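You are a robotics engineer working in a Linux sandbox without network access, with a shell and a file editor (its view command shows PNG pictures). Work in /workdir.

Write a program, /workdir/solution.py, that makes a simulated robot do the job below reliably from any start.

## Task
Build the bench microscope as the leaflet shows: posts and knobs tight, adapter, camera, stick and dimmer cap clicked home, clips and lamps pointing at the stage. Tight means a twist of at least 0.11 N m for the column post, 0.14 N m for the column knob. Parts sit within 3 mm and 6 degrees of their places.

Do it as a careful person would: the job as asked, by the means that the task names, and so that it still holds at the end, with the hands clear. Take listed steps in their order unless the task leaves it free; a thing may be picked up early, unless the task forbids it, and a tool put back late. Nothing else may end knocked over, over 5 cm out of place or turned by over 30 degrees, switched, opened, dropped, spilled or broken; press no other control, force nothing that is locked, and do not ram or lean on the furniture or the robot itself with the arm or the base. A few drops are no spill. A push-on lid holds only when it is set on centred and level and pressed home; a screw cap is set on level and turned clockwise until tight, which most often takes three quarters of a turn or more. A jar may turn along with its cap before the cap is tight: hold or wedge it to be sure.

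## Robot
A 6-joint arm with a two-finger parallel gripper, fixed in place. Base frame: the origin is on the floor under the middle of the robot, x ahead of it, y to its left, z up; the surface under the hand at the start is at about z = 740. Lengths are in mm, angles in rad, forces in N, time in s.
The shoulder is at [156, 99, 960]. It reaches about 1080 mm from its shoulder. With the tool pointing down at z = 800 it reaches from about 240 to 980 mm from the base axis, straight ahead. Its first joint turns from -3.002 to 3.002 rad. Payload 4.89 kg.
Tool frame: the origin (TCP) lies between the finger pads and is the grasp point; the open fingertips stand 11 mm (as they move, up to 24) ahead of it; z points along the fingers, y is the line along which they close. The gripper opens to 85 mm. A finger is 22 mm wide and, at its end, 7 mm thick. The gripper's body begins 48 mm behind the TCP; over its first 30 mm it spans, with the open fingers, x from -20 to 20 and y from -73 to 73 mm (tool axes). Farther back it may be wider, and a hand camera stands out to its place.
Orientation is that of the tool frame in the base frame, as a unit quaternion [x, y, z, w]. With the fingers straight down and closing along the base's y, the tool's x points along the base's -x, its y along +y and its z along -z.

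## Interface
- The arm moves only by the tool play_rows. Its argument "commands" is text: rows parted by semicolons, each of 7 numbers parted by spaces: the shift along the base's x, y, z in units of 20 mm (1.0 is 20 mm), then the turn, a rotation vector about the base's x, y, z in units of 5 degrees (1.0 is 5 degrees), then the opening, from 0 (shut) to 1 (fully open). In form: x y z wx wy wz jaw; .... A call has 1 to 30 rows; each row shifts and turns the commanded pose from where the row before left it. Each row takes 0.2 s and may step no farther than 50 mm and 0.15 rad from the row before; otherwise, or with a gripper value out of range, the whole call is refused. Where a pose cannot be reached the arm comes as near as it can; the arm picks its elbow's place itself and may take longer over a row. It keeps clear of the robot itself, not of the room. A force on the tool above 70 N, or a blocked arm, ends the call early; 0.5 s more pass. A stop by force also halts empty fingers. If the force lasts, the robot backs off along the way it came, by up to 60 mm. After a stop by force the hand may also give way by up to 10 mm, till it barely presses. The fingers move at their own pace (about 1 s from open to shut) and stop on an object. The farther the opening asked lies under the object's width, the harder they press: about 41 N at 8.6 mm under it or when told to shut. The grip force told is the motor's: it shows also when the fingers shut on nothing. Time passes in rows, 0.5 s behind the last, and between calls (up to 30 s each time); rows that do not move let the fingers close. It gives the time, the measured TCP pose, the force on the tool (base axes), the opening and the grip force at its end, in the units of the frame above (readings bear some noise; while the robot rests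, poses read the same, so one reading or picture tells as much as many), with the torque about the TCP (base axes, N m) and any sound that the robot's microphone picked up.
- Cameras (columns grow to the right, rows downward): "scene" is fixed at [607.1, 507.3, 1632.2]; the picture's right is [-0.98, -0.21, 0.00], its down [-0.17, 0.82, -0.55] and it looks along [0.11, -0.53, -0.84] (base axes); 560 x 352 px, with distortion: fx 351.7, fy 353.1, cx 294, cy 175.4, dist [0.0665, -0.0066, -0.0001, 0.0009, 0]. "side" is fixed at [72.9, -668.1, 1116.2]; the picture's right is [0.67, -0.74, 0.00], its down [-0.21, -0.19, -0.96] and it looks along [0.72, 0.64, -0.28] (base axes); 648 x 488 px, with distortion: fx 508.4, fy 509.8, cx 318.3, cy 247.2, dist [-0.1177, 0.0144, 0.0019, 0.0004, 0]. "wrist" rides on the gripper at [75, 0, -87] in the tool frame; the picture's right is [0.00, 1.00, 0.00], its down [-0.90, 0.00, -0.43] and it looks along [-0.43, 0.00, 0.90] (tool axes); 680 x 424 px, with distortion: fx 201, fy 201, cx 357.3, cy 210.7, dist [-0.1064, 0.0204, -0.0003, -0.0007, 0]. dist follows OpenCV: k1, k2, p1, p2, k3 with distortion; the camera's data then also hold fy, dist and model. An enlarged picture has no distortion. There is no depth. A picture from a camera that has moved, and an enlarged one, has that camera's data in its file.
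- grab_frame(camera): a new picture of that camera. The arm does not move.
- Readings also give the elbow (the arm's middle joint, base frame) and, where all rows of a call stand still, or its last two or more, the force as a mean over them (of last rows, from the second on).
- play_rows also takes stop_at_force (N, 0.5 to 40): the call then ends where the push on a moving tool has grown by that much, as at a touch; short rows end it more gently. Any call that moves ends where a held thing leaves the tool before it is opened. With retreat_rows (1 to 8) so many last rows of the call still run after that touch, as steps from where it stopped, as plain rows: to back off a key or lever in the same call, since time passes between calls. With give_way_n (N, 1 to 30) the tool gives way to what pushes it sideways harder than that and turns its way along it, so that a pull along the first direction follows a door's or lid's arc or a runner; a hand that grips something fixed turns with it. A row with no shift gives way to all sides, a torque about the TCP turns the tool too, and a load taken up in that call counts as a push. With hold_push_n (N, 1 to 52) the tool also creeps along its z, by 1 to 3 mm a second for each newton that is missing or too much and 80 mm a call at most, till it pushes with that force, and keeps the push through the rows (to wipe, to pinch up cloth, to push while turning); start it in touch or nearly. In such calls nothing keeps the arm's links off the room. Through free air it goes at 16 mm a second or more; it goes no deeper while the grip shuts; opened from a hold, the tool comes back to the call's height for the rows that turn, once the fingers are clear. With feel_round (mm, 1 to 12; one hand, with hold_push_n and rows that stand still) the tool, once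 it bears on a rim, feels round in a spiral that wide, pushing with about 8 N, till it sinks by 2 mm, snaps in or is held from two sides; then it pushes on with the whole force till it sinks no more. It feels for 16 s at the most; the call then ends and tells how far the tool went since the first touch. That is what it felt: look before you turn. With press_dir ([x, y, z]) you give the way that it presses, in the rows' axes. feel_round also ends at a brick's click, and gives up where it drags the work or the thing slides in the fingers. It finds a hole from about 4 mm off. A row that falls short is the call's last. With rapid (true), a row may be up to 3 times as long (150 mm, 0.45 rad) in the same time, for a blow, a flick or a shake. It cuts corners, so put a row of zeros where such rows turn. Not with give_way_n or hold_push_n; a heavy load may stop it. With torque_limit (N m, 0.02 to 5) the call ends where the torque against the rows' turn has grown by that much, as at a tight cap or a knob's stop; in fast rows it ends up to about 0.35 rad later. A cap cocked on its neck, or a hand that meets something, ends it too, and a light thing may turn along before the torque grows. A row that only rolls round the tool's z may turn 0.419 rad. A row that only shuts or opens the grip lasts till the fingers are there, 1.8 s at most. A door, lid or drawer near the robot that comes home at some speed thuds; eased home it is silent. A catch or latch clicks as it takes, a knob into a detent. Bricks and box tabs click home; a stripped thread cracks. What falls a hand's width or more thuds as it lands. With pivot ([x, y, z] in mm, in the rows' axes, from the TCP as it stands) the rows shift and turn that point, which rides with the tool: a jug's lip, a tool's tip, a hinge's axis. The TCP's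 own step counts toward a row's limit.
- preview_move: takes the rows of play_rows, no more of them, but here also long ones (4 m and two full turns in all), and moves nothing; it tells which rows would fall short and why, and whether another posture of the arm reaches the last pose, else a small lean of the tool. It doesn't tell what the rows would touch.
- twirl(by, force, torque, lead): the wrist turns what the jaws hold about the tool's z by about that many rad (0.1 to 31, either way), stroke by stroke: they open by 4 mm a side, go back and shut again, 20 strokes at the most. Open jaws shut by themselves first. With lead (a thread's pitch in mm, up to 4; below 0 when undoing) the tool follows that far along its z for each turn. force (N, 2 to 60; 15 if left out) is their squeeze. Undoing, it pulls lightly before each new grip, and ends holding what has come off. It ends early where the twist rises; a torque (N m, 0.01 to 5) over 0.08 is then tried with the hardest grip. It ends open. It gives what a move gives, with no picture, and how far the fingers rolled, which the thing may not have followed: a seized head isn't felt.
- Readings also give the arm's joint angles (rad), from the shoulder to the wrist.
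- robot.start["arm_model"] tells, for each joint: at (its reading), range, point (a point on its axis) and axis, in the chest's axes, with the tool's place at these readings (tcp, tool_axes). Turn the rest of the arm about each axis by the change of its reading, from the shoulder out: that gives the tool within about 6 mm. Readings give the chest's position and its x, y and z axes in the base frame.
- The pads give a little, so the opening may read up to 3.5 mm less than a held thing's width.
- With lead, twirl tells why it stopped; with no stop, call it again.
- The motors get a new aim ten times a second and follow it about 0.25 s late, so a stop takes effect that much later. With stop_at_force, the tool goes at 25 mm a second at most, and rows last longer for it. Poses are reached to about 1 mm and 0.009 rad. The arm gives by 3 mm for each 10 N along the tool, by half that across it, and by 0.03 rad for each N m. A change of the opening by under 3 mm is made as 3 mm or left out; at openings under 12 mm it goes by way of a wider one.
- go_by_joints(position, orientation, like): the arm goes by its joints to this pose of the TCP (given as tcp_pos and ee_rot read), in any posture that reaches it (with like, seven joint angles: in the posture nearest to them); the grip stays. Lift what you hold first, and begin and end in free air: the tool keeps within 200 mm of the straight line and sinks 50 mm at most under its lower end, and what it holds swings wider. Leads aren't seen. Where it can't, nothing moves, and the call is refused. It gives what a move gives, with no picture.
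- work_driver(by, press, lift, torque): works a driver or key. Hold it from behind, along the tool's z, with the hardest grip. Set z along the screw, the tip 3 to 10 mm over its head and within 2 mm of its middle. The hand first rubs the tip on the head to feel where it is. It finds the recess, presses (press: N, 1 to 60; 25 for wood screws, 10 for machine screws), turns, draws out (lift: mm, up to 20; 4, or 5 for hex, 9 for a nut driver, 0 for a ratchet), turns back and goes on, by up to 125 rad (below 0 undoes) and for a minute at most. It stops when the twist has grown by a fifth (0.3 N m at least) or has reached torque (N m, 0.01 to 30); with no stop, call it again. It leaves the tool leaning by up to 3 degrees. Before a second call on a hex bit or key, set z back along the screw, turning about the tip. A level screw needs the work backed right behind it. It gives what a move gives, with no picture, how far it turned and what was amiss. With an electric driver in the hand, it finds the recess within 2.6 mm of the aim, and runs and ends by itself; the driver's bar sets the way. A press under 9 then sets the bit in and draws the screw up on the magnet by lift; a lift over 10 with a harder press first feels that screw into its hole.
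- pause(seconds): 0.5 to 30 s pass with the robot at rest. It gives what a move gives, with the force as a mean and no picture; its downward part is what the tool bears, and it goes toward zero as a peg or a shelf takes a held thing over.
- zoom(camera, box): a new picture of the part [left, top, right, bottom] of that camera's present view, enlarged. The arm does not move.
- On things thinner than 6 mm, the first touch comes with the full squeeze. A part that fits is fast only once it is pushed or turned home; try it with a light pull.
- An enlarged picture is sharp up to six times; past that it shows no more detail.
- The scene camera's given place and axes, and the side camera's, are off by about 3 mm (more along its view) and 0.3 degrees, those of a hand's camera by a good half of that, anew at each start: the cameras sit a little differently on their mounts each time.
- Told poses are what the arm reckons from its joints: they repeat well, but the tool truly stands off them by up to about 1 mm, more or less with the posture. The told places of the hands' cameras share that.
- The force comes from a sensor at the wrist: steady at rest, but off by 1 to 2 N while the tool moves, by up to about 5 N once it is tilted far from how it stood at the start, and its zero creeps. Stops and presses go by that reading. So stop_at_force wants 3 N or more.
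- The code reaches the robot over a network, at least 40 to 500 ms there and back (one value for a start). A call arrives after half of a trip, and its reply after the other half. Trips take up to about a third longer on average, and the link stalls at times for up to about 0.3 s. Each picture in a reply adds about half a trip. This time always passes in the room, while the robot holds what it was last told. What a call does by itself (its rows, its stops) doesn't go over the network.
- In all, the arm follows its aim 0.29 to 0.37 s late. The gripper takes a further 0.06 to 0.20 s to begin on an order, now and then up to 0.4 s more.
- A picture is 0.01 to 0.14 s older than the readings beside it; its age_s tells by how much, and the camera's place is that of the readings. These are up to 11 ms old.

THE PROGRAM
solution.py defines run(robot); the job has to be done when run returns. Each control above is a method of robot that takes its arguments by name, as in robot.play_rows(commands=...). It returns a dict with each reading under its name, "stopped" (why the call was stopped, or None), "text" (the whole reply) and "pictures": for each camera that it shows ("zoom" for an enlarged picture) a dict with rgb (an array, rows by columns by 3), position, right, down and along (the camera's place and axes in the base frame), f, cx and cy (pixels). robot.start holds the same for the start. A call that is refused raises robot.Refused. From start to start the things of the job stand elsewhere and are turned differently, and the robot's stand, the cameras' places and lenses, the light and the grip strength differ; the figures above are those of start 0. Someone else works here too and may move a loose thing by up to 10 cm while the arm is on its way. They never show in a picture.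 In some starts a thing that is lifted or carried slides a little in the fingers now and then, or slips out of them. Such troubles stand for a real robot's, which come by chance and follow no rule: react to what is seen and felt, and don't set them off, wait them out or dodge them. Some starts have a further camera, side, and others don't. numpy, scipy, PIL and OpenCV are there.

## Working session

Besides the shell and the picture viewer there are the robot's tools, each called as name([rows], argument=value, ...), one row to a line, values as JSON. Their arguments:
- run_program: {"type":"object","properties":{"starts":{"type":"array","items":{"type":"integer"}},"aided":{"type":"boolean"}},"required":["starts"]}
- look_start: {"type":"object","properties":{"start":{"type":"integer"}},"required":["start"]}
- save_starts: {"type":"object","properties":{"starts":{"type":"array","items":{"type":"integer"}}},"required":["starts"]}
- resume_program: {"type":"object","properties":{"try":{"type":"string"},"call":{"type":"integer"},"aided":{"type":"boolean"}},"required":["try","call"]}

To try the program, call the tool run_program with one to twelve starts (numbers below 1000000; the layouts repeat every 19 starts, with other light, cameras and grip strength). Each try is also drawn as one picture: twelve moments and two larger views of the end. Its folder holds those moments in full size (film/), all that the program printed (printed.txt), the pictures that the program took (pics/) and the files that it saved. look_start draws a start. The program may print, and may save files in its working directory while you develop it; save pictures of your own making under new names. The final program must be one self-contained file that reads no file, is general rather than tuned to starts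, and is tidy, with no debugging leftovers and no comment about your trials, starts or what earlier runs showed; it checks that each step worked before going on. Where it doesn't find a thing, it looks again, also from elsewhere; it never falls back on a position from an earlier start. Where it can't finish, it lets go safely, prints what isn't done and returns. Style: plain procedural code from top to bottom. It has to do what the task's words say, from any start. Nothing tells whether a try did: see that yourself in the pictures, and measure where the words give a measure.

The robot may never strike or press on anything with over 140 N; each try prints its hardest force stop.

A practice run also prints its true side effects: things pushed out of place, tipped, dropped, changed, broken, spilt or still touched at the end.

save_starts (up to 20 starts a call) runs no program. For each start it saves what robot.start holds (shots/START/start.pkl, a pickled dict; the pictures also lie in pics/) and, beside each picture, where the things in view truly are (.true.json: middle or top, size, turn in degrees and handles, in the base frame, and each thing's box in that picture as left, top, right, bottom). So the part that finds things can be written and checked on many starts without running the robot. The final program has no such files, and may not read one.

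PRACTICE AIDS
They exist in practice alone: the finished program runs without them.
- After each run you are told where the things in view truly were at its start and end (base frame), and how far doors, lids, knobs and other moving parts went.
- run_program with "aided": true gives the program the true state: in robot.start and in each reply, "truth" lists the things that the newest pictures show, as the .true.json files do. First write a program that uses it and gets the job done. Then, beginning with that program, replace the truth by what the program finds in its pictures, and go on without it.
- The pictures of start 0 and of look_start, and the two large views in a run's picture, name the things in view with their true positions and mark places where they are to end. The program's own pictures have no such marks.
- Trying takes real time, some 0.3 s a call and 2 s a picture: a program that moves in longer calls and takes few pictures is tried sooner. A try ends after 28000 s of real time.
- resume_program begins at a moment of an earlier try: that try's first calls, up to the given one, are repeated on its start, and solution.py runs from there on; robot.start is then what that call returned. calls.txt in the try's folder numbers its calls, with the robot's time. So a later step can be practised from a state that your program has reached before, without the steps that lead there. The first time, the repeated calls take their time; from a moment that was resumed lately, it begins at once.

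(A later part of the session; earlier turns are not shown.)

```bash
sed -n 430,830p /workdir/solution.py
```

```text
# ---------------------------------------------------------------- matching parts to pictures

SIDES = directions(140)
EDGE_SAMPLES, SKIN_SAMPLES = 40, 16
LOOSE, LEVEL = vec(10, 10, 10, 20, 20, 20), vec(10, 10, 10, 1, 1, 20)


def camera_pose(picture):
    u, _, vt = np.linalg.svd(np.stack([picture['right'], picture['down'], picture['along']], 1))
    return pose(picture['position'], u @ vt)


def view_of(job, picture):
    told = camera_pose(picture)
    return Record(told=told, pose=told @ job.mount_error, f=picture['f'], centre=vec(picture['cx'], picture['cy']),
                  image=cv2.GaussianBlur(picture['rgb'], (0, 0), 0.8), size=vec(*picture['rgb'].shape[1::-1]),
                  hand=Record(kind=Record(solids=gripper(round(job.width))[:7]), pose=job.tool), edges=None)


def project(view, points):
    """Pixel coordinates, and pixels per mm, of points in the base frame."""
    seen = apply(inverse(view.pose), points)
    scale = view.f / np.maximum(seen[..., 2], 5)
    return seen[..., :2] * scale[..., None] + view.centre, scale


def in_picture(view, pixels, border=0):
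    return np.all((pixels > border) & (pixels < view.size - 2 - border), -1)


def frames(view, points, radius):
    """Whether balls of a radius round the points reach into the picture."""
    pixels, scale = project(view, points)
    return in_picture(view, pixels, -radius * scale[..., None])


def colour_table(mat):
    """How well each of 32 x 32 x 32 colours fits each stuff, given the colour of the mat."""
    cube = np.stack(np.meshgrid(*[np.arange(4, 256, 8, dtype=np.float32)] * 3, indexing='ij'), -1).reshape(-1, 3)
    table = np.zeros((len(STUFFS), len(cube)), np.float32)
    for row, (tints, dim, bright) in zip(table, COLOURS.values()):
        for tint in tints:
            for light in np.geomspace(dim, bright, 16):
                expected = np.minimum(mat * tint * light, 252)
                tolerance = 0.025 + 0.1 * math.log(max(tint) / min(tint)) + 3 / (expected.mean() + 25)
                ratio = np.log((cube + 25) / (expected + 25).astype(np.float32))
                level = ratio.mean(1)
                misfit = np.sum((ratio - level[:, None]) ** 2, 1) / tolerance ** 2 + (level / 0.12) ** 2
                np.maximum(row, np.exp(-0.5 * misfit), out=row)
    table[STUFFS.index('any')] = 0.5
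    return np.minimum(1.3 * table, 1)


def find_edges(view):
    """Makes a view's half-size maps of colours and of the distances to sharp edges of each direction."""
    soft = np.log(view.image.astype(np.float32) + 25) * 1000
    dx, dy = cv2.Sobel(soft, cv2.CV_32F, 1, 0), cv2.Sobel(soft, cv2.CV_32F, 0, 1)
    edges = cv2.Canny(dx.astype(np.int16), dy.astype(np.int16), 110, 240, L2gradient=True)
    slope = np.sqrt(np.max(dx * dx + dy * dy, 2))
    edges[slope < 4.0 * cv2.medianBlur((slope / 4).clip(0, 255).astype(np.uint8), 11) + 80] = 0
    _, chain, stats, _ = cv2.connectedComponentsWithStats(edges)
    rows, cols = np.nonzero((edges > 0) & (stats[chain, cv2.CC_STAT_AREA] > 6))
    dx, dy = dx[rows, cols], dy[rows, cols]
    along = np.arctan2(dx, -dy)[np.arange(len(rows)), np.argmax(dx * dx + dy * dy, 1)] * 8 / math.pi
    small = (view.image[::2, ::2] >> 3).astype(np.uint16)
    view.colours = small[..., 0] << 10 | small[..., 1] << 5 | small[..., 2]
    view.edges = np.empty((8, *view.colours.shape), np.uint8)
    for k in range(8):
        blank = np.ones(view.colours.shape, np.uint8)
        alike = np.abs(wrapped(along - k, 8)) < 1
        blank[rows[alike] // 2, cols[alike] // 2] = 0
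        view.edges[k] = 4 * np.minimum(cv2.distanceTransform(blank, cv2.DIST_L2, 3), 63)


def prepare(view, things, under=()):
    """Maps what things cover in a view, and the distance to edges that neither they nor what lies under them account for."""
    if view.edges is None:
        find_edges(view)
    view.covered, known = np.zeros((2, *view.colours.shape), np.uint8)
    for thing in [view.hand, *things, *under]:
        for body in thing.kind.solids:
            pixels = project(view, apply(thing.pose, body.corners))[0].clip(-9000, 9000)
            hull = cv2.convexHull(np.round(pixels / 2).astype(np.int32))
            cv2.polylines(known, [hull], True, 1, 4)
            if thing not in under:
                cv2.fillConvexPoly(view.covered, hull, 1)
    view.covered[[0, -1]] = view.covered[:, [0, -1]] = 1
    view.nearest = cv2.distanceTransform((view.edges.min(0) > 0) | view.covered | known, cv2.DIST_L2, 3)


def cells(view, cols, rows):
    """Flat indices of pixels in the half-size maps; what lies outside lands on their covered rim."""
    height, width = view.colours.shape
    return (rows / 2).clip(0, height - 1).astype(np.int32) * width + (cols / 2).clip(0, width - 1).astype(np.int32)


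def sight(kind, side, stride):
    """Edge points, points a step along those edges and skin points, as seen from one side; and the skin's stuffs."""
    if (side, stride) not in kind.sights:
        eye = kind.middle + 250 * SIDES[side]
        edges = spread(outline(kind, eye, EDGE_SAMPLES), EDGE_SAMPLES // stride)
        skin = spread(facing(kind, eye, SKIN_SAMPLES), SKIN_SAMPLES // stride)
        points = np.vstack([edges[:, :3], edges[:, :3] + edges[:, 3:6], skin[:, :3]])
        kind.sights[side, stride] = np.vstack([points.T, np.ones(len(points))]).astype(np.float32), skin[:, 6].astype(int)
    return kind.sights[side, stride]


def rate(job, kind, poses, views, slack, stride=1):
    """How well the part fits the prepared views at each pose, from 0 to 1; slack is the misfit allowed."""
    total, weights, count = np.zeros(len(poses)), np.full(len(poses), 0.4), EDGE_SAMPLES // stride
    middles = apply(poses, kind.middle)
    for view in views:
        inside = np.flatnonzero(frames(view, middles, 0.5 * kind.radius))
        lens = np.array([[view.f, 0, view.centre[0]], [0, view.f, view.centre[1]], [0, 0, 1]]) @ inverse(view.pose)[:3]
        for index in np.array_split(inside, len(inside) // 2000 + 1) if len(inside) else []:
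            towards = np.einsum('ki,kij->kj', view.pose[:3, 3] - middles[index], poses[index, :3, :3])
            sides, which = np.unique(np.argmax(towards @ SIDES.T, 1), return_inverse=True)
            points, stuffs = (np.array(column)[which] for column in zip(*[sight(kind, side, stride) for side in sides]))
            cols, rows, depth = np.swapaxes((lens @ poses[index]).astype(np.float32) @ points, 0, 1)
            cols, rows = cols / np.maximum(depth, 5), rows / np.maximum(depth, 5)
            way = np.arctan2(rows[:, count:2 * count] - rows[:, :count], cols[:, count:2 * count] - cols[:, :count])
            edge, skin = cells(view, cols[:, :count], rows[:, :count]), cells(view, cols[:, 2 * count:], rows[:, 2 * count:])
            distance = view.edges.take(((way * (8 / math.pi) + 8.5).astype(np.int32) & 7) * view.colours.size + edge)
            misfit = distance / (2 * float(slack * view.f) / np.maximum(depth[:, :1], 5) + 2)
            free_edge, free_skin = view.covered.take(edge) == 0, view.covered.take(skin) == 0
            edge_fit = np.where(free_edge, np.exp(-0.5 * misfit ** 2), 0.3).mean(1)
            skin_fit = np.where(free_skin, job.colours[stuffs, view.colours.take(skin)], 0.6).mean(1)
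            total[index] += free_edge.mean(1) * edge_fit * (0.25 + 0.75 * skin_fit)
            weights[index] += free_edge.mean(1)
    return total / weights


def climb(job, kind, poses, views, steps, freedom=np.ones(6), axes=np.eye(3)):
    """Improves each pose by random trials of shrinking size; returns the poses, best first, and their ratings."""
    for step in steps:
        moves = job.random.normal(size=(len(poses), 36, 6)) * freedom * step * job.random.uniform(0.3, 1, (36, 1))
        moves[:, 0] = 0
        turns = Rotation.from_rotvec(moves[..., 3:].reshape(-1, 3) @ axes.T * (1.5 / kind.radius)).as_matrix()
        trials = nudged(poses[:, None], moves[..., :3] @ axes.T, turns.reshape(len(poses), 36, 3, 3), kind.middle)
        ratings = rate(job, kind, trials.reshape(-1, 4, 4), views, step).reshape(len(poses), 36)
        poses, ratings = trials[np.arange(len(poses)), ratings.argmax(1)], ratings.max(1)
    order = np.argsort(-ratings)
    return poses[order], ratings[order]


def nudged(poses, shift, rotation, about):
    """The poses shifted, and turned about a point of the part."""
    turned = rotation @ poses[..., :3, :3]
    return pose(apply(poses, about) + shift - turned @ about, turned)


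def nearest_edges(view, pixels, normals, reach):
    """Offsets, along the normals, to the best edges within reach (pixels), and how clear those are."""
    step = max(0.5, reach / 10)
    offsets = np.arange(-math.ceil(reach / step) - 2, math.ceil(reach / step) + 3) * step
    lines = pixels[:, None] + offsets[:, None] * normals[:, None]
    profile = sum(cv2.remap(view.image, (lines + side * normals[:, None, ::-1] * (1, -1)).astype(np.float32), None,
                            cv2.INTER_LINEAR).astype(np.float32) for side in (-1.5, 0, 1.5)) / 3
    slope = np.linalg.norm(profile[:, 2:] - profile[:, :-2], axis=2) / (profile.mean((1, 2))[:, None] + 30)
    before, here, after = slope[:, :-2], slope[:, 1:-1], slope[:, 2:]
    clear = np.where((here >= before) & (here > after), here ** 2 / (here ** 2 + (0.1 * step) ** 2), 0)
    best = np.arange(len(pixels)), np.argmax(clear * np.exp(-(offsets[2:-2] / reach) ** 2), 1)
    between = 0.5 * (before - after)[best] / np.minimum((before - 2 * here + after)[best], -1e-9)
    return offsets[2:-2][best[1]] + step * between.clip(-1, 1), clear[best]


def in_sight(view, points, others):
    """Which points show in the view, with neither the hand nor other things before them."""
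    shows = in_picture(view, project(view, points)[0], 4)
    for other in [view.hand, *others]:
        back = inverse(other.pose)
        shows[shows] = ~hidden(other.kind.solids, apply(back, points[shows]), apply(back, view.pose[:3, 3]),
                               0.8 if other is view.hand else -0.4)
    return shows


def refine(job, kind, start, views, others, reaches=(3, 2, 1.2, 0.8, 0.6), doubt=LOOSE, axes=np.eye(3), calibrate=False):
    """Fits the part's edges to those in the views, by least squares.

    doubt tells how far (mm, degrees) the pose may differ from the start along the axes. Each view may
    shift a little, as the arm's readings do. With calibrate the camera's seat on the hand is fitted too.
    """
    views = [view for view in views if frames(view, apply(start, kind.middle), 0.7 * kind.radius)]
    place, state = start, np.zeros(12 + 3 * len(views))
    prior = np.diag(np.r_[doubt[:3], np.radians(doubt[3:]), vec(4, 4, 6, 0.01, 0.01, 0.01) * (1 if calibrate else 1e-4),
                          np.full(3 * len(views), 0.35)] ** -2)
    prior[:3, :3], prior[3:6, 3:6] = axes @ prior[:3, :3] @ axes.T, axes @ prior[3:6, 3:6] @ axes.T
    others = [other for other in others if may_hide(other, kind, start, views)]
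    for number, reach in enumerate(reaches):
        if number % 2 == 0:
            samples = [outline(kind, apply(inverse(place), view.pose[:3, 3]), 130) for view in views]
            shown = [in_sight(view, apply(place, rows[:, :3]), others) for view, rows in zip(views, samples)]
        rows = []
        for k, view in enumerate(views):
            if shown[k].sum() > 5:
                slopes, misses, clear, sigma = edge_equations(view, kind, place, samples[k][shown[k]], reach,
                                                              state[6:12], state[12 + 3 * k:15 + 3 * k])
                block_row = np.zeros((len(misses), len(state)))
                block_row[:, :12], block_row[:, 12 + 3 * k:15 + 3 * k] = slopes, -slopes[:, :3]
                rows.append((block_row, misses, clear, sigma))
        if not rows:
            return Record(kind=kind, pose=start, edges=0.0, colour=0.0, quality=0.0, shown=0.0)
        slopes, misses, clear, sigma = (np.concatenate(column) for column in zip(*rows))
        change = np.zeros(len(state))
        for _ in range(4):
            weight = 0.15 * clear / sigma ** 2 / (1 + ((misses - slopes @ change) / (0.3 * reach + sigma)) ** 2) ** 2
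            change = np.linalg.solve(slopes.T @ (slopes * weight[:, None]) + prior, slopes.T @ (weight * misses) - prior @ state)
        state += change
        place = nudged(place, change[:3], Rotation.from_rotvec(change[3:6]).as_matrix(), kind.middle)
    edges = np.mean(clear * np.exp(-0.5 * ((misses - slopes @ change) / (1.3 * sigma)) ** 2))
    colour = colour_fit(job, kind, place, views, others)
    return Record(kind=kind, pose=place, edges=edges, colour=colour, quality=edges * (0.25 + 0.75 * colour),
                  shown=sum(s.mean() for s in shown if len(s)),
                  mount_change=pose(state[6:9], Rotation.from_rotvec(state[9:12]).as_matrix()))


def edge_equations(view, kind, place, samples, reach, mount_change, shift):
    """For edge samples: how their images move with part and camera, and how far off the edges are (mm)."""
    camera = shifted(view.pose @ pose(mount_change[:3], Rotation.from_rotvec(mount_change[3:]).as_matrix()), shift)
    points = apply(place, samples[:, :3])
    seen = apply(inverse(camera), points)
    way = samples[:, 3:6] @ place[:3, :3].T @ camera[:3, :3]
    flat, scale = seen[:, :2] / seen[:, 2:], view.f / seen[:, 2]
    normals = unit(way[:, :2] - flat * way[:, 2:])[:, ::-1] * (1, -1)
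    offsets, clear = nearest_edges(view, flat * view.f + view.centre, normals, max(2, reach * scale.mean()))
    across = np.column_stack([normals, -np.sum(normals * flat, 1)])
    outward = across @ camera[:3, :3].T
    slopes = np.hstack([outward, np.cross(points - apply(place, kind.middle), outward), -across, -np.cross(seen, across)])
    return slopes, offsets / scale, clear, 0.15 + 0.4 / scale


def may_hide(other, kind, place, views):
    """Whether another thing lies near enough to a line of sight on the part to hide some of it."""
    target, between = apply(place, kind.middle), apply(other.pose, other.kind.middle)
    ways = unit(np.reshape([view.pose[:3, 3] for view in views], (-1, 3)) - target)
    nearest = target + np.maximum(ways @ (between - target), 0)[:, None] * ways
    return np.any(np.linalg.norm(nearest - between, axis=1) < kind.radius + other.kind.radius)


def colour_fit(job, kind, place, views, others):
    fits = [np.zeros(1)]
    for view in views:
        skin = facing(kind, apply(inverse(place), view.pose[:3, 3]), 40, 0.25)
        skin = skin[in_sight(view, apply(place, skin[:, :3]), others) & (skin[:, 6] != STUFFS.index('any'))]
        cols, rows = np.round(project(view, apply(place, skin[:, :3]))[0]).astype(int).T
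        fits.append(job.colours[skin[:, 6].astype(int), (view.image[rows, cols] >> 3) @ np.array([1024, 32, 1])])
    return np.concatenate(fits).mean()


# ---------------------------------------------------------------- searching for parts

def ground(job, points):
    """The height of table, mat or base plate under each point."""
    height = np.full(points.shape[:-1], float(job.table))
    for slab in job.slabs:
        local = (points[..., :2] - slab.pose[:2, 3]) @ slab.pose[:2, :2]
        height[np.all(np.abs(local) < slab.kind.corners[:, :2].max(0), -1)] = slab.pose[2, 3]
    return height


def behind_leaflet(job, points):
    """How far points are behind the foot of the leaflet, which leans back at the far side of the mat; 0 if they are not."""
    back, aside, _ = np.moveaxis(apply(inverse(job.leaflet), points), -1, 0)
    return np.maximum(back + 3, 0) * (np.abs(aside) < 220)


def middle_of(thing):
    return apply(thing.pose, thing.kind.middle)


def grid(middle, half_x, half_y, spacing):
    xs, ys = np.meshgrid(np.arange(-half_x, half_x + 0.1, spacing), np.arange(-half_y, half_y + 0.1, spacing), indexing='ij')
    return np.stack([xs.ravel(), ys.ravel(), np.zeros(xs.size)], 1) + middle


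def resting(kind, down, step=15):
    """The rotations of a part that lies with the given direction down."""
    period = kind.period if abs(down[2]) > 0.999 else 360
    return turn(Z, np.arange(0, max(period, 1), step)) @ rotation_onto(down, -Z)


def promise(job, key, points, views):
    """How well the prepared views agree that a solid is at each point: its colour there, and an edge nearby."""
    total, count = np.zeros(len(points)), np.full(len(points), 0.5)
    left, reach = np.arange(len(points)), np.median(np.ptp(key.corners, axis=0)) / 2 + 2
    for view in views:
        pixels, scale = project(view, points[left])
        index = cells(view, *pixels.T)
        free = view.covered.ravel()[index] == 0
        edged = view.nearest.ravel()[index] < reach * scale / 2
        total[left] += free * edged * job.colours[STUFFS.index(key.stuff), view.colours.ravel()[index]]
        count[left] += free
        left = left[count[left] - 2 * total[left] < 2.5]
    return total / count


def distinct(kind, poses, apart, limit):
    """The first poses that differ from one another by some mm."""
    marks = kind.middle + kind.radius * np.array([Z, -Z, X] if kind.period == 360 else [Z, -Z])
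    marks, kept = apply(poses, marks), []
    left = np.arange(len(poses))
    while len(left) and len(kept) < limit:
        kept.append(left[0])
        left = left[np.linalg.norm(marks[left] - marks[left[0]], axis=2).max(1) > apart]
    return poses[kept]


def first_guesses(job, kind, patch, views, effort):
    """Poses at which a part would rest within a patch (middle, half sizes) and roughly match the views."""
    spacing = np.clip(kind.radius / 12, 2.5, 6)
    keys, guesses = grid(*patch, spacing), []
    keys = keys[behind_leaflet(job, keys) < 3]
    levels = ground(job, keys)
    for down, perch in [(-Z, perch) for perch in kind.perches] + [(down, 0) for down in kind.rests[1:]]:
        rotations = resting(kind, down)
        keys[:, 2] = levels + perch + np.max((kind.corners - kind.key.middle) @ down)
        fit = promise(job, kind.key, keys, views)
        seeds = np.argsort(-fit)[:min(np.sum(fit > 0.5 - 0.05 * effort), 20000 * effort // len(rotations))]
        poses = pose(keys[seeds, None] - rotations @ kind.key.middle, rotations).reshape(-1, 4, 4)
        for stride, kept in ((4, 2000 * effort), (1, 600 * effort)):
            poses = poses[np.argsort(-rate(job, kind, poses, views, 1.2 * spacing, stride))[:kept]]
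        poses = distinct(kind, poses, 0.4 * kind.radius, 4 + 4 * effort)
        if len(poses):
            guesses.extend(climb(job, kind, poses, views, (spacing, 2), vec(1, 1, 0.3, 0.1, 0.1, 1))[0])
    return guesses


def look_alikes(kind, place):
    """The poses that are easily mistaken for this one."""
    turns = [turn(X, 180)] + [turn(Z, 90), turn(Y, 180)] * (kind.period > 0) + [turn(Z, 180)] * (kind.period == 360)
    return np.array([place @ pose(about - rotation @ about, rotation)
                     for rotation in turns for about in (kind.key.middle, kind.middle)])


def strewn_fits(job, kind, poses, views, others, reach=5, swing=14):
    """The best fits from starts that are strewn, by some mm and degrees, round the given poses."""
    moves = job.random.normal(size=(6000, 6))
    turns = Rotation.from_rotvec(moves[:, 3:] * swing, degrees=True).as_matrix()
    poses = nudged(job.random.choice(poses, len(moves)), moves[:, :3] * reach * (1, 1, 0.5), turns, kind.middle)
    poses = distinct(kind, poses[np.argsort(-rate(job, kind, poses, views, 3))[:300]], 0.15 * kind.radius, 16)
    poses = climb(job, kind, poses, views, (3, 2.5, 2, 1.5, 1))[0]
    return [refine(job, kind, place, views, others) for place in distinct(kind, poses, 3, 4)]


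def search(job, kind, patch, views, others, hints=(), effort=1):
    """The best fit of a kind of part within a patch of the bench, or None."""
    pale = kind.key.stuff in ('cream', 'grey') or kind.key.stuff == 'metal' and effort == 1
    under = job.slabs[:1] + [other for other in others if not other.kind.grips and not pale]
    for view in views:
        prepare(view, [other for other in others if other not in under], under)
    fits = [refine(job, kind, hint, views, others, doubt=doubt) for hint in hints for doubt in (LOOSE, LEVEL)]
    guesses = [] if any(belief(job, fit, others) > 0.55 for fit in fits) else first_guesses(job, kind, patch, views, effort)
    if guesses:
        poses, ratings = climb(job, kind, np.array(guesses), views, (2.5, 2))
        poses, ratings = climb(job, kind, poses[:12 + 4 * effort], views, (2, 1.5, 1))
        fits += [refine(job, kind, place, views, others) for place in distinct(kind, poses[ratings > 0.7 * ratings[0]], 4, 6)]
    if job.step and kind is job.step.kind and np.all(np.abs(goal_of(job, job.step)[:2, 3] - patch[0][:2]) < patch[1:]):
        poses = goal_poses(job, job.step).poses
        home = poses[np.argmax(rate(job, kind, poses, views, 2))]
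        fits += [refine(job, kind, home, views, others, doubt=doubt) for doubt in (LOOSE, LEVEL)]
        if max(belief(job, fit, others) for fit in fits) < 0.55:
            heights = np.outer(np.linspace(0, job.step.mouth + 2, 7), Z)
            fits += strewn_fits(job, kind, shifted(poses[:, None], heights).reshape(-1, 4, 4), views, others)
    best = max(fits, key=lambda fit: belief(job, fit, others), default=None)
    if best is None or belief(job, best, others) == 0:
        return None
    poses, ratings = climb(job, kind, look_alikes(kind, best.pose), views, (1.5, 1))
    close = ratings > 0.75 * rate(job, kind, best.pose[None], views, 1)
    fits = [best] + [refine(job, kind, place, views, others) for place in poses[close][:4]]
    best = max(fits, key=lambda fit: belief(job, fit, others))
    best.belief = belief(job, best, others)
    return best


def belief(job, fit, others):
    """A fit's quality, lessened if little of it was seen, if it does not rest on anything or if it has misled before."""
    misled = sum(old.kind is fit.kind and np.linalg.norm(middle_of(old) - middle_of(fit)) < 10 for old in job.mirages)
    for step in job.steps:
        if step.kind is fit.kind and (step is job.step or step.done and step.part not in others):
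            aside, up, tilt, _ = misfit(job, step, fit.pose)
            if aside < 12 and -4 < up < step.mouth + 6 and tilt < 40:
                return fit.quality * min(fit.shown / 0.5, 1) * (1 if engaged(job, step, fit.pose) else 0.8 * 0.85 ** misled)
    corners = apply(fit.pose, fit.kind.corners)
    height = np.min(corners[:, 2] - ground(job, corners))
    printed = np.any(behind_leaflet(job, corners) > 7.5 + 0.55 * np.abs(corners[:, 2] - job.table))
    if fit.shown < 0.7 or height < -9 or printed or any(overlap(fit, other) for other in others):
        return 0
    footing = max(math.exp(-0.5 * ((height - perch) / 2.5) ** 2) for perch in fit.kind.perches)
    return fit.quality * (0.65 + 0.35 * footing) * fit.shown / (fit.shown + 0.25) * 0.7 ** misled


def overlap(a, b):
    if np.linalg.norm(middle_of(a) - middle_of(b)) > a.kind.radius + b.kind.radius:
        return False
    depth = depth_outside(b.kind.solids, apply(inverse(b.pose) @ a.pose, a.kind.skin[::5, :3]))
    return np.mean(depth < 0.5) > 0.3


# ---------------------------------------------------------------- the arm

def read_arm(start):
```

```bash
sed -n 830,1400p /workdir/solution.py | head -c 29500
```

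```text
def read_arm(start):
    """Link lengths and joint ranges of the six-joint arm."""
    model = start['arm_model']
    points = np.array(model['point'])[[0, 1, 3, 4, 5, 6]] + start['chest position']
    tcp = np.array(model['tcp']) + start['chest position']
    across, along = np.array(model['axis'][1]), np.array(model['axis'][6])
    flat = np.eye(3) - np.outer(across, across)
    forward = -np.array(model['axis'][5])
    return Record(origin=vec(*points[0, :2], points[1, 2]), side=(points[4] - points[0]) @ across,
                  upper=np.linalg.norm(flat @ (points[2] - points[1])),
                  fore=np.linalg.norm(flat @ (points[3] - points[2])),
                  wrist=(points[5] - points[4]) @ forward, hand=(tcp - points[4]) @ along,
                  ranges=np.array(model['range'])[[0, 1, 3, 4, 5, 6]])


def joints_for(arm, tools):
    """Joint angles for tool poses, elbow up, and whether they are comfortably within reach."""
    centre = tools[..., :3, 3] - arm.hand * tools[..., :3, 2] - arm.origin
    span = np.maximum(np.linalg.norm(centre[..., :2], axis=-1), arm.side + 1)
    pan = np.arctan2(centre[..., 1], centre[..., 0]) - np.arcsin(arm.side / span)
    rest = turn(Z, -np.degrees(pan)) @ tools[..., :3, :3] @ DOWN
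    pitch = np.arctan2(rest[..., 0, 2], rest[..., 2, 2])
    swing = np.arcsin(np.clip(rest[..., 1, 2], -1, 1))
    roll = -np.arctan2(rest[..., 1, 0], rest[..., 1, 1])
    out = np.sqrt(span ** 2 - arm.side ** 2) - arm.wrist * np.cos(pitch)
    up = centre[..., 2] + arm.wrist * np.sin(pitch)
    elbow = np.arccos(np.clip((out ** 2 + up ** 2 - arm.upper ** 2 - arm.fore ** 2) / (2 * arm.upper * arm.fore), -1, 1))
    lift = np.arctan2(out, up) - np.arctan2(arm.fore * np.sin(elbow), arm.upper + arm.fore * np.cos(elbow))
    joints = np.stack([pan, lift, elbow, lift + elbow - pitch, swing + math.pi / 2, roll], -1)
    in_range = np.all((joints > arm.ranges[:, 0] + 0.1) & (joints < arm.ranges[:, 1] - 0.1), -1)
    off_stand = (out * np.cos(pan) > 200) | ((out > 190) & (up > 0))
    return joints, in_range & off_stand & (elbow > 0.3) & (np.abs(swing) < 0.97) & (np.abs(pitch) < 1.3)


def arm_points(arm, joints):
    """Elbow, both wrist joints, the wrist's centre and the tool's pose."""
    pan, lift, elbow, bend, swing, roll = np.degrees(np.moveaxis(joints, -1, 0))
    plane = turn(Z, pan)
    wrist = plane @ turn(Y, lift + elbow - bend)
    rotation = wrist @ turn(X, 90 - swing) @ DOWN @ turn(Z, roll)
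    a = arm.origin + arm.upper * (plane @ turn(Y, lift))[..., 2]
    b = a + arm.fore * (plane @ turn(Y, lift + elbow))[..., 2]
    c = b + arm.side * plane[..., 1]
    d = c + arm.wrist * wrist[..., 0]
    return a, b, c, d, pose(d + arm.hand * rotation[..., 2], rotation)


# ---------------------------------------------------------------- the room that the hand needs

# The hand always comes and goes straight down and up, so maps of heights (1 mm cells) tell where it fits.
MAP_HALF = vec(420, 620)
MARGINS, MARGIN_COSTS = (1, 3, 7, 14), vec(1.5, 0.6, 0.25)
LINK_SKIN = 62 * directions(120)[60:]


def map_cells(job, points):
    cell = (points[..., :2] - job.map_middle + MAP_HALF).clip(0, 2 * MAP_HALF - 1).astype(int)
    return cell[..., 0] * int(2 * MAP_HALF[1]) + cell[..., 1]


def map_points(job, spacing):
    """The middles of the map's cells, if these were some mm wide."""
    points = grid(vec(*job.map_middle, 0), *(MAP_HALF - spacing / 2), spacing)
    return points.reshape(*(2 * MAP_HALF / spacing).astype(int), 3)


def heap(job, heights, points):
    np.maximum.at(heights.reshape(-1), map_cells(job, points), points[:, 2])


def room(job, but=None):
    """For each cell of the map, the height of what is within each margin of it; one thing may be left out."""
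    things = [thing for thing in job.things if thing is not but]
    key = [thing.pose.tobytes() for thing in things]
    if job.room is None or job.room.key != key or job.room.floor is not job.floor:
        heights, layers = job.floor.copy(), []
        heap(job, heights, np.vstack([np.zeros((0, 3))] + [apply(thing.pose, thing.kind.points) for thing in things]))
        for margin in range(1, MARGINS[-1] + 1):
            heights = cv2.dilate(heights, cv2.getStructuringElement(cv2.MORPH_RECT if margin % 2 else cv2.MORPH_CROSS, (3, 3)))
            if margin in MARGINS:
                layers.append(heights.ravel())
        job.room = Record(key=key, floor=job.floor, layers=np.stack(layers, 1))
    return job.room.layers


def clutter_heights(job, views):
    """Heights of all that is not a known part: ground, and what no view shows to be empty above it."""
    for view in views:
        prepare(view, job.things)
        view.covered = cv2.dilate(view.covered, np.ones((3, 3), np.uint8))
    bare = job.colours[[STUFFS.index('mat'), STUFFS.index('table')]].max(0) > 0.2
    columns = map_points(job, 4)
    rise = np.zeros(columns.shape[:2], np.float32)
    columns[..., 2] = ground(job, columns)
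    growing = np.flatnonzero(np.ones(rise.shape))
    for level in range(4, 200, 4):
        points = columns.reshape(-1, 3)[growing] + level * Z
        empty, filled, framed = np.zeros((3, len(points)))
        for view in views:
            pixels = project(view, points)[0]
            index = cells(view, *pixels.T)
            free, plain = view.covered.take(index) == 0, bare[view.colours.take(index)]
            empty += free & plain
            filled += free & ~plain
            framed += in_picture(view, pixels)
        rise.ravel()[growing[((filled >= 2) | (framed < 2)) & (empty <= 0.2 * filled)]] = level + 2
        growing = growing[rise.ravel()[growing] > level - 10]
    # No view tells the height of what is broad. Beside the mat it is flat, and before the mat it is the floor.
    taken = cv2.morphologyEx((rise > 0).astype(np.uint8), cv2.MORPH_CLOSE, np.ones((4, 4)))
    broad = cv2.morphologyEx(taken, cv2.MORPH_OPEN, cv2.getStructuringElement(cv2.MORPH_ELLIPSE, (17, 17)))
    by_broad = cv2.dilate(broad, np.ones((9, 9))) > 0
    inward = 4 * cv2.distanceTransform(taken, cv2.DIST_L2, 3) * by_broad
    rise = np.where(by_broad, np.minimum(rise, np.minimum(22 + 0.55 * inward, 70)), rise)
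    ahead = columns[..., 0] - job.slabs[0].pose[0, 3]
    rise[ahead < np.where(broad, -155, -193)] = 0
    # The leaflet is too like the table to be told by colour; next to it cloth is heaped steeply, and beyond comes the wall.
    behind, cloth = behind_leaflet(job, columns), np.minimum(3.5 * inward, 165) * (ahead > 205)
    rise = np.maximum(rise, np.where(behind > 0, 1.8 * behind, np.maximum(cloth, 1.8 * (ahead - 315))))
    return (ground(job, map_points(job, 1)) + np.kron(rise, np.ones((4, 4)))).astype(np.float32)


@functools.lru_cache(64)
def hand_points(width, sparse=False):
    """Points all over the hand at an opening; the farther from the fingertips, the more room they claim."""
    random, points = np.random.default_rng(0), []
    for body in gripper(width):
        spacing, extra = (2, 0) if body.middle[2] > -22 else (4, 2) if body.middle[2] > -80 else (9, 6)
        rows = [body.corners] + [edge_samples(body, spacing * (4 if sparse else 1), random)[:, :3]]
        rows += [] if sparse else [skin_samples(body, 2 * spacing, random)[:, :3]]
        points.append(np.vstack(rows) + extra * unit(np.vstack(rows) - body.middle))
    return np.vstack(points)


def link_points(job, tools):
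    """Points on the undersides of the forearm and the wrist joints."""
    elbow, *wrist = arm_points(job.arm, joints_for(job.arm, tools)[0])[:4]
    middles = np.stack([*wrist, 0.75 * wrist[0] + 0.25 * elbow, (wrist[1] + wrist[2]) / 2], -2)
    return (middles[..., None, :] + LINK_SKIN).reshape(*tools.shape[:-2], -1, 3)


def headroom(job, layers, points):
    """How far sets of points are above the map, at each margin."""
    return np.min(points[..., 2:] - layers[map_cells(job, points)], -2)


def crowding(job, layers, points):
    """What it costs that sets of points come near to things; infinite if they would touch."""
    gaps = headroom(job, layers, points)
    cost = 2 / np.maximum(gaps[..., 0], 0.8) + (gaps[..., 1:] < 0.8) @ MARGIN_COSTS
    return np.where(gaps[..., 0] > 0.8, cost, np.inf)


def free_spots(job, layers, count, radius):
    """Places on mat or base plate that are far from everything and easy to reach: rows of x, y, z and a cost."""
    points = map_points(job, 4)
    points[..., 2] = ground(job, points)
    level = (np.abs(layers[map_cells(job, points), 1] - points[..., 2]) < 1) & (points[..., 2] > job.table)
    spare = 4 * cv2.distanceTransform(level.astype(np.uint8), cv2.DIST_L2, 3) - radius
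    costs = 8 / np.maximum(spare + 6, 1) + np.maximum(-spare, 0) + np.abs(np.linalg.norm(points[..., :2], axis=-1) - 660) / 600
    costs[~level] = np.inf
    spots = []
    while len(spots) < count and (not spots or costs.min() < spots[0][3] + 2):
        spots.append(np.r_[points.reshape(-1, 3)[costs.argmin()], costs.min()])
        costs[np.linalg.norm(points - spots[-1][:3], axis=-1) < 45] = np.inf
    return np.array(spots) - (0, 0, 0, spots[0][3])


# ---------------------------------------------------------------- moving

TALLEST = 125


class Mishap(Exception):
    """A step did not go as planned."""


def note(job, reply):
    job.tool = pose(reply['tcp_pos'], Rotation.from_quat(reply['ee_rot']).as_matrix())
    job.width, job.force = reply['gripper_width'], np.array(reply['ft_force'], float)
    job.clicked = job.clicked or 'snap' in str(reply.get('heard'))
    return reply['stopped']


def play(job, path, **options):
    """Runs through poses, one to a row; returns why it stopped, or None."""
    for first in range(0, len(path), 30):
        poses = np.array([job.aim, *path[first:first + 30]])
        turns = Rotation.from_matrix(poses[1:, :3, :3] @ np.swapaxes(poses[:-1, :3, :3], 1, 2)).as_rotvec()
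        rows = np.column_stack([np.diff(poses[:, :3, 3], axis=0) / 20, np.degrees(turns) / 5, np.full(len(turns), job.jaw / 85)])
        stopped = note(job, job.robot.play_rows(commands='; '.join(' '.join(f'{v:.4f}' for v in row) for row in rows), **options))
        astray = np.linalg.norm(job.tool[:3, 3] - poses[-1, :3, 3]) > 8 and 'hold_push_n' not in options
        job.aim = job.tool if stopped or astray or 'hold_push_n' in options else poses[-1]
        if job.held and (job.width < 1.5 < job.held.pinch.width - 1 or 'left the tool' in str(stopped)):
            name, job.held, job.stale = job.held.kind.name, None, True
            raise Mishap(f'the {name} slipped out of the fingers')
        if stopped or astray:
            return stopped or 'the arm fell short'
    return None


def line(start, end, step, turn_step=0.14):
    """Poses from start to end in even steps."""
    shift, spin = end[:3, 3] - start[:3, 3], Rotation.from_matrix(end[:3, :3] @ start[:3, :3].T).as_rotvec()
    count = max(1, math.ceil(max(np.linalg.norm(shift) / step, np.linalg.norm(spin) / turn_step)))
    share = np.arange(1, count + 1)[:, None] / count
    return pose(start[:3, 3] + share * shift, Rotation.from_rotvec(share * spin).as_matrix() @ start[:3, :3])


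def route(job, start, end):
    """Poses along an easy swing of the joints, with a gentle start and stop."""
    first, last = joints_for(job.arm, np.array([start, end]))[0]
    for count in range(2, 120):
        pace = np.minimum(np.minimum(np.arange(1, count + 1), np.arange(count, 0, -1)), 3)
        share = np.r_[0, np.cumsum(pace)][:, None] / pace.sum()
        path = arm_points(job.arm, first + share * (last - first))[-1]
        path[:, :3, 3] += (1 - share) * (start[:3, 3] - path[0, :3, 3]) + share * (end[:3, 3] - path[-1, :3, 3])
        path[:, 2, 3] = start[2, 3] + share[:, 0] * (end[2, 3] - start[2, 3])
        turns = Rotation.from_matrix(path[1:, :3, :3] @ np.swapaxes(path[:-1, :3, :3], 1, 2)).magnitude()
        if turns.max() < 0.145 and np.linalg.norm(np.diff(path[:, :3, 3], axis=0), axis=1).max() < 48:
            break
    return path


def lift_needed(job, tools, jaw, tallest=TALLEST):
    """How much higher the tool would have to be to pass over everything, and over the tallest part wherever it is."""
    points = [apply(tools, hand_points(round(job.width), True)), link_points(job, tools)]
    if job.held:
        points.append(apply(tools @ job.held.grip, job.held.kind.points[::4]) - 3 * Z)
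    else:
        points.append(apply(tools, hand_points(jaw, True)))
    points = np.concatenate(points, -2)
    return np.maximum(15 - headroom(job, room(job), points)[..., -1], job.table + tallest - points[..., 2].min(-1))


def raised(job, tool, level):
    """The pose lifted to a level, and drawn in as far as the arm's reach asks."""
    tool = shifted(tool, max(level - tool[2, 3], 0) * Z)
    tools = shifted(tool, -np.outer(np.arange(0, 120, 5), unit(tool[:3, 3] * (1, 1, 0))))
    return tools[np.argmax(joints_for(job.arm, tools)[1])]


def travel(job, target, jaw=85):
    """Goes to a pose: up as far as needed, across and down. An empty hand opens to jaw on the way."""
    path = route(job, job.aim, target)
    path = np.vstack([path[:1]] + [line(a, b, 14, 0.08) for a, b in zip(path, path[1:])])
    lift = lift_needed(job, path, jaw)
    level = np.max((path[:, 2, 3] + lift)[lift > 3], initial=0)
    start, end = raised(job, job.aim, level), raised(job, target, level)
    if start[2, 3] > job.aim[2, 3] + 1:
        go(job, line(job.aim, start, 25))
    job.jaw = job.jaw if job.held else jaw
    down = [end] + [*line(end, target, 25)] * int(end[2, 3] > target[2, 3] + 1)
    go(job, [*route(job, job.aim, end)[1:], *down, target])


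def go(job, path):
    stopped = play(job, path)
    if stopped:
        raise Mishap(stopped)


def hover(job, tool, jaw=85):
    """Goes to high over a pose."""
    travel(job, raised(job, tool, tool[2, 3] + max(lift_needed(job, tool, jaw), 30)), jaw)


def steer(job, tool, *heights):
    """Comes down over a pose by stages, each taking out the error that the last has left; tells whether the way was free."""
    for stage, height in enumerate(heights):
        job.aim = shifted(job.tool, (tool - job.tool)[:3, 3] * (1, 1, 0) * 0.4 * (stage > 0))
        if play(job, line(job.aim, shifted(tool, min(height, job.aim[2, 3] - tool[2, 3]) * Z), 4.5, 0.03), stop_at_force=4.5):
            return False
    return True


def come_down(job, tool, height):
    """Comes down from hovering, well in line before anything is near; tells whether the way was free."""
    clear = max(lift_needed(job, tool, round(job.jaw), 0), height + 8)
    if np.linalg.norm(job.tool[:2, 3] - tool[:2, 3]) > 6:
        go(job, line(job.aim, shifted(tool, max(clear, lift_needed(job, tool, round(job.jaw))) * Z), 10, 0.06))
    return steer(job, tool, clear, clear - 8, *[height] * int(clear > height + 9))


def lower(job, tool, *stages):
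    """Goes straight down until it touches; each stage is a height over the pose and the mm per row till there."""
    for height, pace in stages:
        drop = job.aim[2, 3] - tool[2, 3] - height
        if drop > 0.3 and play(job, line(job.aim, shifted(job.aim, -drop * Z), pace), stop_at_force=4.5):
            break
    return job.tool[2, 3] - tool[2, 3]


def set_jaw(job, opening):
    job.jaw = opening
    play(job, [job.aim])


def rise(job):
    """Goes straight up until the hand is clear of everything; lets go of what turns out to be held fast."""
    start, tug = job.aim, shifted(job.aim, np.outer([1, 2.5, 4, 5.5, 8, 12, 16], Z))
    if job.held and all(play(job, tug, stop_at_force=force) for force in (8, 11)):
        play(job, [start])
        name = job.held.kind.name
        release(job, start @ job.held.grip, min(job.width + 10, 85))
        raise Mishap(f'the {name} does not come free')
    go(job, line(job.aim, raised(job, job.aim, job.aim[2, 3] + max(lift_needed(job, job.aim, round(job.jaw)), 5)), 20))


# ---------------------------------------------------------------- looking

VIEW_WAYS = np.vstack([turn(Z, np.arange(0, 360, 45)) @ turn(Y, 32) @ Z, turn(Y, -5) @ Z])


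def picture(job, target, times):
    """An enlarged view, from the wrist camera, of what is around a point."""
    lens, size = job.lens, vec(*job.lens['rgb'].shape[1::-1])
    matrix = np.array([[lens['f'], 0, lens['cx']], [0, lens['fy'], lens['cy']], [0, 0, 1]])
    seen = apply(inverse(job.tool @ job.mount), target[None])
    pixel = cv2.projectPoints(seen, np.zeros(3), np.zeros(3), matrix, np.array(lens['dist'], float))[0].ravel()
    half = size / 2 / times
    pixel = pixel.clip(half, size - half)
    box = [int(v) for v in (*(pixel - half), *(pixel + half))]
    return view_of(job, job.robot.zoom(camera='wrist', box=box)['pictures']['zoom'])


def picture_of(job, target, radius):
    distance = np.linalg.norm(apply(job.tool, job.mount[:3, 3]) - target)
    return picture(job, target, np.clip(distance / (radius + 12), 1.5, 5.5))


def view_pose(job, target, way, distance, yaw=0):
    """A free pose, within reach, from which the camera sees the target from about the given way; or None."""
    for back in range(0, 300, 30):
        eyes = target + np.outer(distance + np.arange(0, 200, 20), way) - back * unit(target * (1, 1, 0))
        rays = (target - eyes) @ turn(Z, yaw)
        ahead = np.degrees(np.arctan2(rays[:, 0], -rays[:, 2]))
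        for pitch in (ahead - ahead.clip(2, 12), ahead + 6):
            rotations = turn(Z, yaw) @ turn(Y, -pitch) @ DOWN
            tools = pose(eyes - rotations @ job.mount[:3, 3], rotations)
            tools = tools[joints_for(job.arm, tools)[1]]
            tools = tools[lift_needed(job, tools, 85) < 0] if len(tools) else tools
            if len(tools):
                return tools[0]
    return None


def close_views(job, thing, count):
    """Pictures of a thing from nearby, from different sides on which little is in the way."""
    target, marks = middle_of(thing), apply(thing.pose, spread(thing.kind.skin[:, :3], 40))
    near = [other for other in job.things if other is not thing and np.linalg.norm(middle_of(other) - target) < 200]
    tools = [view_pose(job, target, way, 165 + thing.kind.radius) for way in VIEW_WAYS]
    tools = np.array([tool for tool in tools if tool is not None]).reshape(-1, 4, 4)
    eyes, merit, views = apply(tools, job.mount[:3, 3]), np.ones(len(tools)), []
    for k, eye in enumerate(eyes):
        covered = [hidden(other.kind.solids, apply(inverse(other.pose), marks), apply(inverse(other.pose), eye)) for other in near]
        breadth = np.maximum(frontality(thing.kind, apply(inverse(thing.pose), eye)), 0).mean()
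        merit[k] = (1.2 - np.mean(np.any(covered, 0))) * math.sqrt(breadth) * 600 / (100 + np.linalg.norm(eye - target))
    for _ in range(min(count, len(tools))):
        ways = np.linalg.norm(tools[:, :3, 3] - job.tool[:3, 3], axis=1)
        k = np.argmax(merit - ways / 2000 + job.random.uniform(0, 0.05, len(merit)))
        travel(job, tools[k])
        views.append(picture_of(job, target, 1.15 * thing.kind.radius))
        merit = merit * np.minimum(angle_between(eyes - target, eyes[k] - target) / 42, 1)
    return views


def guess_mat_colour(view):
    """The colour that is common in a picture, along with the table's colour as it goes with it."""
    pixels = np.log(view.image[::6, ::6].reshape(-1, 3) + 1.0)
    trials = spread(pixels[pixels.min(1) > 4], 300)
    counts = []
    for wanted in (trials, np.minimum(trials + np.log(1.38 * vec(*COLOURS['table'][0][0])), math.log(256))):
        miss = pixels - wanted[:, None]
        counts.append(np.sum((np.ptp(miss, axis=2) < 0.07) & (np.abs(miss.mean(2)) < 0.15), 1))
    return np.exp(trials[np.argmax(np.minimum(*counts))])


def find_base(job, attempt):
    """Looks over the bench from high up, from one place after another, for the base plate."""
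    for x, y in np.roll([(680, -40), (680, 220), (680, -300), (520, -40), (820, -40)], -attempt, 0):
        target = vec(x, y, job.table)
        tool = view_pose(job, target, turn(Y, -10) @ Z, 460)
        if tool is None:
            continue
        travel(job, tool)
        view = picture(job, target, 1.4)
        job.colours = colour_table(guess_mat_colour(view))
        base = search(job, job.kinds['base'], (target, 200, 260), [view], [])
        if base and base.belief > 0.25:
            base.pose = pose(middle_of(base) * (1, 1, 0) + (job.table + BASE_OVER_TABLE) * Z, turn(Z, heading(base.pose[:3, 0])))
            return base
    raise Mishap('the base plate is nowhere to be seen')


def calibrate(job, views):
    """Fits the base plate, whichever way round it is, and the camera's seat on the hand together."""
    fits = [refine(job, job.base.kind, job.base.pose @ pose(rotation=turn(Z, yaw)), views, [], (8, 6, 4, 3, 2, 1.2, 0.8, 0.6),
                   calibrate=True) for yaw in (0, 90, 180, 270)]
    fit = max(fits, key=lambda fit: fit.edges)
    if fit.edges < 0.5:
        raise Mishap('the base plate is not seen clearly')
    job.mount_error = job.mount_error @ fit.mount_change
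    for view in views:
        view.pose = view.told @ job.mount_error
    job.base.pose = pose(fit.pose[:3, 3], turn(Z, heading(fit.pose[:3, 0])))
    job.table = job.base.pose[2, 3] - BASE_OVER_TABLE


def sweep(job):
    """Pictures of the whole bench, row by row."""
    views, offset = [], job.random.uniform(-30, 30, 3) * bool(job.views)
    for row, x in enumerate((-170, -80, 10, 100, 190)):
        for y in np.arange(-380 + 45 * (row % 2), 440, 180)[::(-1) ** row]:
            target = apply(job.base.pose, vec(x, y, -BASE_OVER_MAT) + offset)
            tool = view_pose(job, target, turn(Y, -8) @ Z, 315)
            if tool is not None:
                travel(job, tool)
                views.append(picture(job, target, 2.2))
    return views


def learn_base(job, attempt):
    """Finds the base plate, learns the camera's seat from it and sweeps the bench around it."""
    job.base = find_base(job, attempt)
    views = []
    for yaw, lean in ((-100, 15), (0, 38), (0, -12), (100, 15)):
        tool = view_pose(job, job.base.pose[:3, 3], turn(Z, yaw) @ turn(Y, -lean) @ Z, 250 + 20 * attempt, yaw)
        if tool is not None:
            travel(job, tool)
            views.append(picture(job, job.base.pose[:3, 3], 2))
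    calibrate(job, views)
    job.views = sweep(job)
    calibrate(job, views + job.views)
    job.map_middle, job.things = job.base.pose[:2, 3], [job.base]


def learn_mat(job, attempt):
    """Learns the colours from the mat under the base plate, and finds its edges, the cleaning kit and the leaflet."""
    around = apply(job.base.pose, grid(-BASE_OVER_MAT * Z, 130, 300, 8))
    spots = [project(view, around[in_sight(view, around, job.things)])[0].astype(int) for view in job.views]
    pixels = np.vstack([view.image[spot[:, 1], spot[:, 0]] for view, spot in zip(job.views, spots)])
    job.colours = colour_table(np.median(pixels, 0))
    starts, flat = pose(grid(-BASE_OVER_MAT * Z, 30 + 30 * attempt, 30 + 60 * attempt, 30)), vec(20, 20, 0.01, 0.01, 0.01, 3)
    fits = [refine(job, job.kinds['mat'], job.base.pose @ start, job.views, job.things, (20, 12, 8, 4, 2, 1), flat)
            for start in starts]
    mat = max(fits, key=lambda fit: fit.edges)
    if mat.edges < 0.25:
        raise Mishap('the mat is not seen clearly')
    beside = shifted(mat.pose, (BASE_OVER_MAT - BASE_OVER_TABLE) * Z)
    kit = refine(job, job.kinds['cleaning kit'], beside, job.views, [], (8, 5, 3, 2), vec(8, 8, 0.01, 0.01, 0.01, 1))
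    job.slabs, job.fixtures = [mat, job.base], [job.base] + [kit] * int(kit.edges > 0.19)
    starts = beside @ pose(grid(vec(270, 70, 0), 40, 40, 20)[:, None], turn(Z, [-6, 0, 6])).reshape(-1, 4, 4)
    fits = [refine(job, job.kinds['leaflet'], start, job.views, [], (20, 12, 8, 4, 2, 1), 1.5 * flat) for start in starts]
    job.leaflet = max(fits, key=lambda fit: fit.edges).pose


def take_stock(job, first=None):
    """Finds all that lies loose in the sweep's pictures, beginning with one kind, and maps the rest.

    What is missing or doubtful after a first round is sought again, harder, with the other things known.
    """
    before, fixed = job.things, job.fixtures + [step.part for step in job.steps if step.done]
    job.things, patch = list(fixed), (job.base.pose[:3, 3] + 45 * X, 235, 460)
    for effort in (1, 4):
        for kind in sorted(list(job.kinds.values())[4:], key=lambda kind: kind is not first):
            hints = [thing.pose for thing in before if thing.kind is kind]
            job.things = [thing for thing in job.things if thing in fixed or thing.kind is not kind or thing.belief > 0.5]
            for _ in range(kind.count - len(things_of(job, kind.name))):
                fit = search(job, kind, patch, job.views, job.things, hints, effort)
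                if fit is None or fit.belief < (0.2 if kind.grips else 0.35):
                    break
                job.things.append(fit)
                if kind.name == 'stage plate' and abs(middle_of(fit)[2] - job.slabs[0].pose[2, 3] - 12) < 3:
                    under = pose(middle_of(fit) - 12 * Z, turn(Z, heading(fit.pose[:3, 0])))
                    job.things.append(Record(kind=job.kinds['stand'], pose=under, belief=1))
        before = job.things
    if job.holders is None:
        job.holders = np.vstack([np.zeros((0, 3))] + [holder_points(job, thing) for thing in job.things
                                                      if thing.kind.holder and abs(thing.pose[2, 2]) > 0.995])
    job.floor = clutter_heights(job, job.views)
    heap(job, job.floor, job.holders)


def holder_points(job, thing):
    foot = pose((*middle_of(thing)[:2], job.slabs[0].pose[2, 3]), turn(Z, heading(thing.pose[:3, 0])))
    return apply(foot, thing.kind.holder.points)


def follow_base(job):
    """If the sweep's pictures show that the base plate has been moved, moves all that is built on it along."""
    built, old = [job.base] + [step.part for step in job.steps if step.done], job.base.pose
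    stays = refine(job, job.base.kind, old, job.views, built[1:], (1, 0.8), vec(0.5, 0.5, 0.01, 0.01, 0.01, 0.3))
    if stays.edges > 0.45:
        return
    whole = kind_of([solid(body.stuff, apply(inverse(old) @ thing.pose, body.corners))
                     for thing in built for body in thing.kind.solids], 0)
    for view in job.views:
        prepare(view, [])
    poses = pose(grid(old[:3, 3], 150, 150, 10)[:, None], turn(Z, np.arange(0, 360, 8))).reshape(-1, 4, 4)
    poses = distinct(whole, poses[np.argsort(-rate(job, whole, poses, job.views, 8))[:3000]], 25, 40)
    poses = climb(job, whole, poses, job.views, (6, 4, 3, 2, 1.5), vec(1, 1, 0, 0, 0, 1))[0][:4]
    fit = max((refine(job, job.base.kind, place, job.views, [], (4, 3, 2, 1.2, 0.8), vec(10, 10, 0.01, 0.01, 0.01, 10))
               for place in poses), key=lambda fit: fit.edges)
    if fit.edges > stays.edges + 0.1:
        for thing in built:
            thing.pose = fit.pose @ inverse(old) @ thing.pose


def survey(job, first):
    job.views, job.stale = sweep(job), False
    follow_base(job)
    take_stock(job, first)


def things_of(job, name):
    return [thing for thing in job.things if thing.kind.name == name]


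def others_than(job, thing):
    return [other for other in job.things if other is not thing]


def squared_up(job, fit, views, others):
    """The fit of a part that seems to stand upright, made exactly so if the views agree."""
    if fit.kind.reversible and fit.pose[2, 2] < -0.5:
        fit.pose = fit.pose @ pose(2 * fit.kind.middle, turn(X, 180))
    if angle_between(fit.pose[:3, 2], Z) > 4:
        return fit.pose
    place = nudged(fit.pose, 0, rotation_onto(fit.pose[:3, 2], Z), fit.kind.key.middle)
    upright = refine(job, fit.kind, place, views, others, (1.5, 1, 0.7, 0.5), vec(1, 1, 1, 0.01, 0.01, 2))
    return upright.pose if upright.edges > 0.9 * fit.edges else fit.pose


def inspect(job, thing, count=3):
    """Looks closely at a part and corrects its pose; tells whether it is there."""
    others = others_than(job, thing)
    for count in (count, 3):
        views = close_views(job, thing, count)
        fit = search(job, thing.kind, (apply(thing.pose, thing.kind.key.middle), 25, 25), views, others, [thing.pose])
        if fit is None or fit.belief < 0.22:
            return False
        moved = np.linalg.norm(middle_of(fit) - middle_of(thing))
        thing.pose, thing.belief = squared_up(job, fit, views, others), fit.belief
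        if moved < 12 and fit.belief > 0.38:
            break
    return fit.belief > 0.3


def locate(job, step, wanted):
    """A part for the step, freshly seen: one that has fallen on the base plate, else the wanted one if it gave no trouble."""
    def preference(thing):
        trouble = sum(np.linalg.norm(failed[:3, 3] - middle_of(thing)) < thing.kind.radius + 20 for failed in job.failures)
        on_base = ground(job, middle_of(thing)[None])[0] > job.base.pose[2, 3] - 1
        return engaged(job, step, thing.pose), 4 * on_base - trouble, thing is wanted, thing.belief

    for _ in range(4):
        if job.stale:
            survey(job, step.kind)
        used = [other.part for other in job.steps if other.done]
        loose = [thing for thing in job.things if thing.kind is step.kind and thing not in used]
        if loose:
            thing = max(loose, key=preference)
            if inspect(job, thing, 2 if engaged(job, step, thing.pose) else 3):
                return thing
            job.mirages.append(thing)
        job
```

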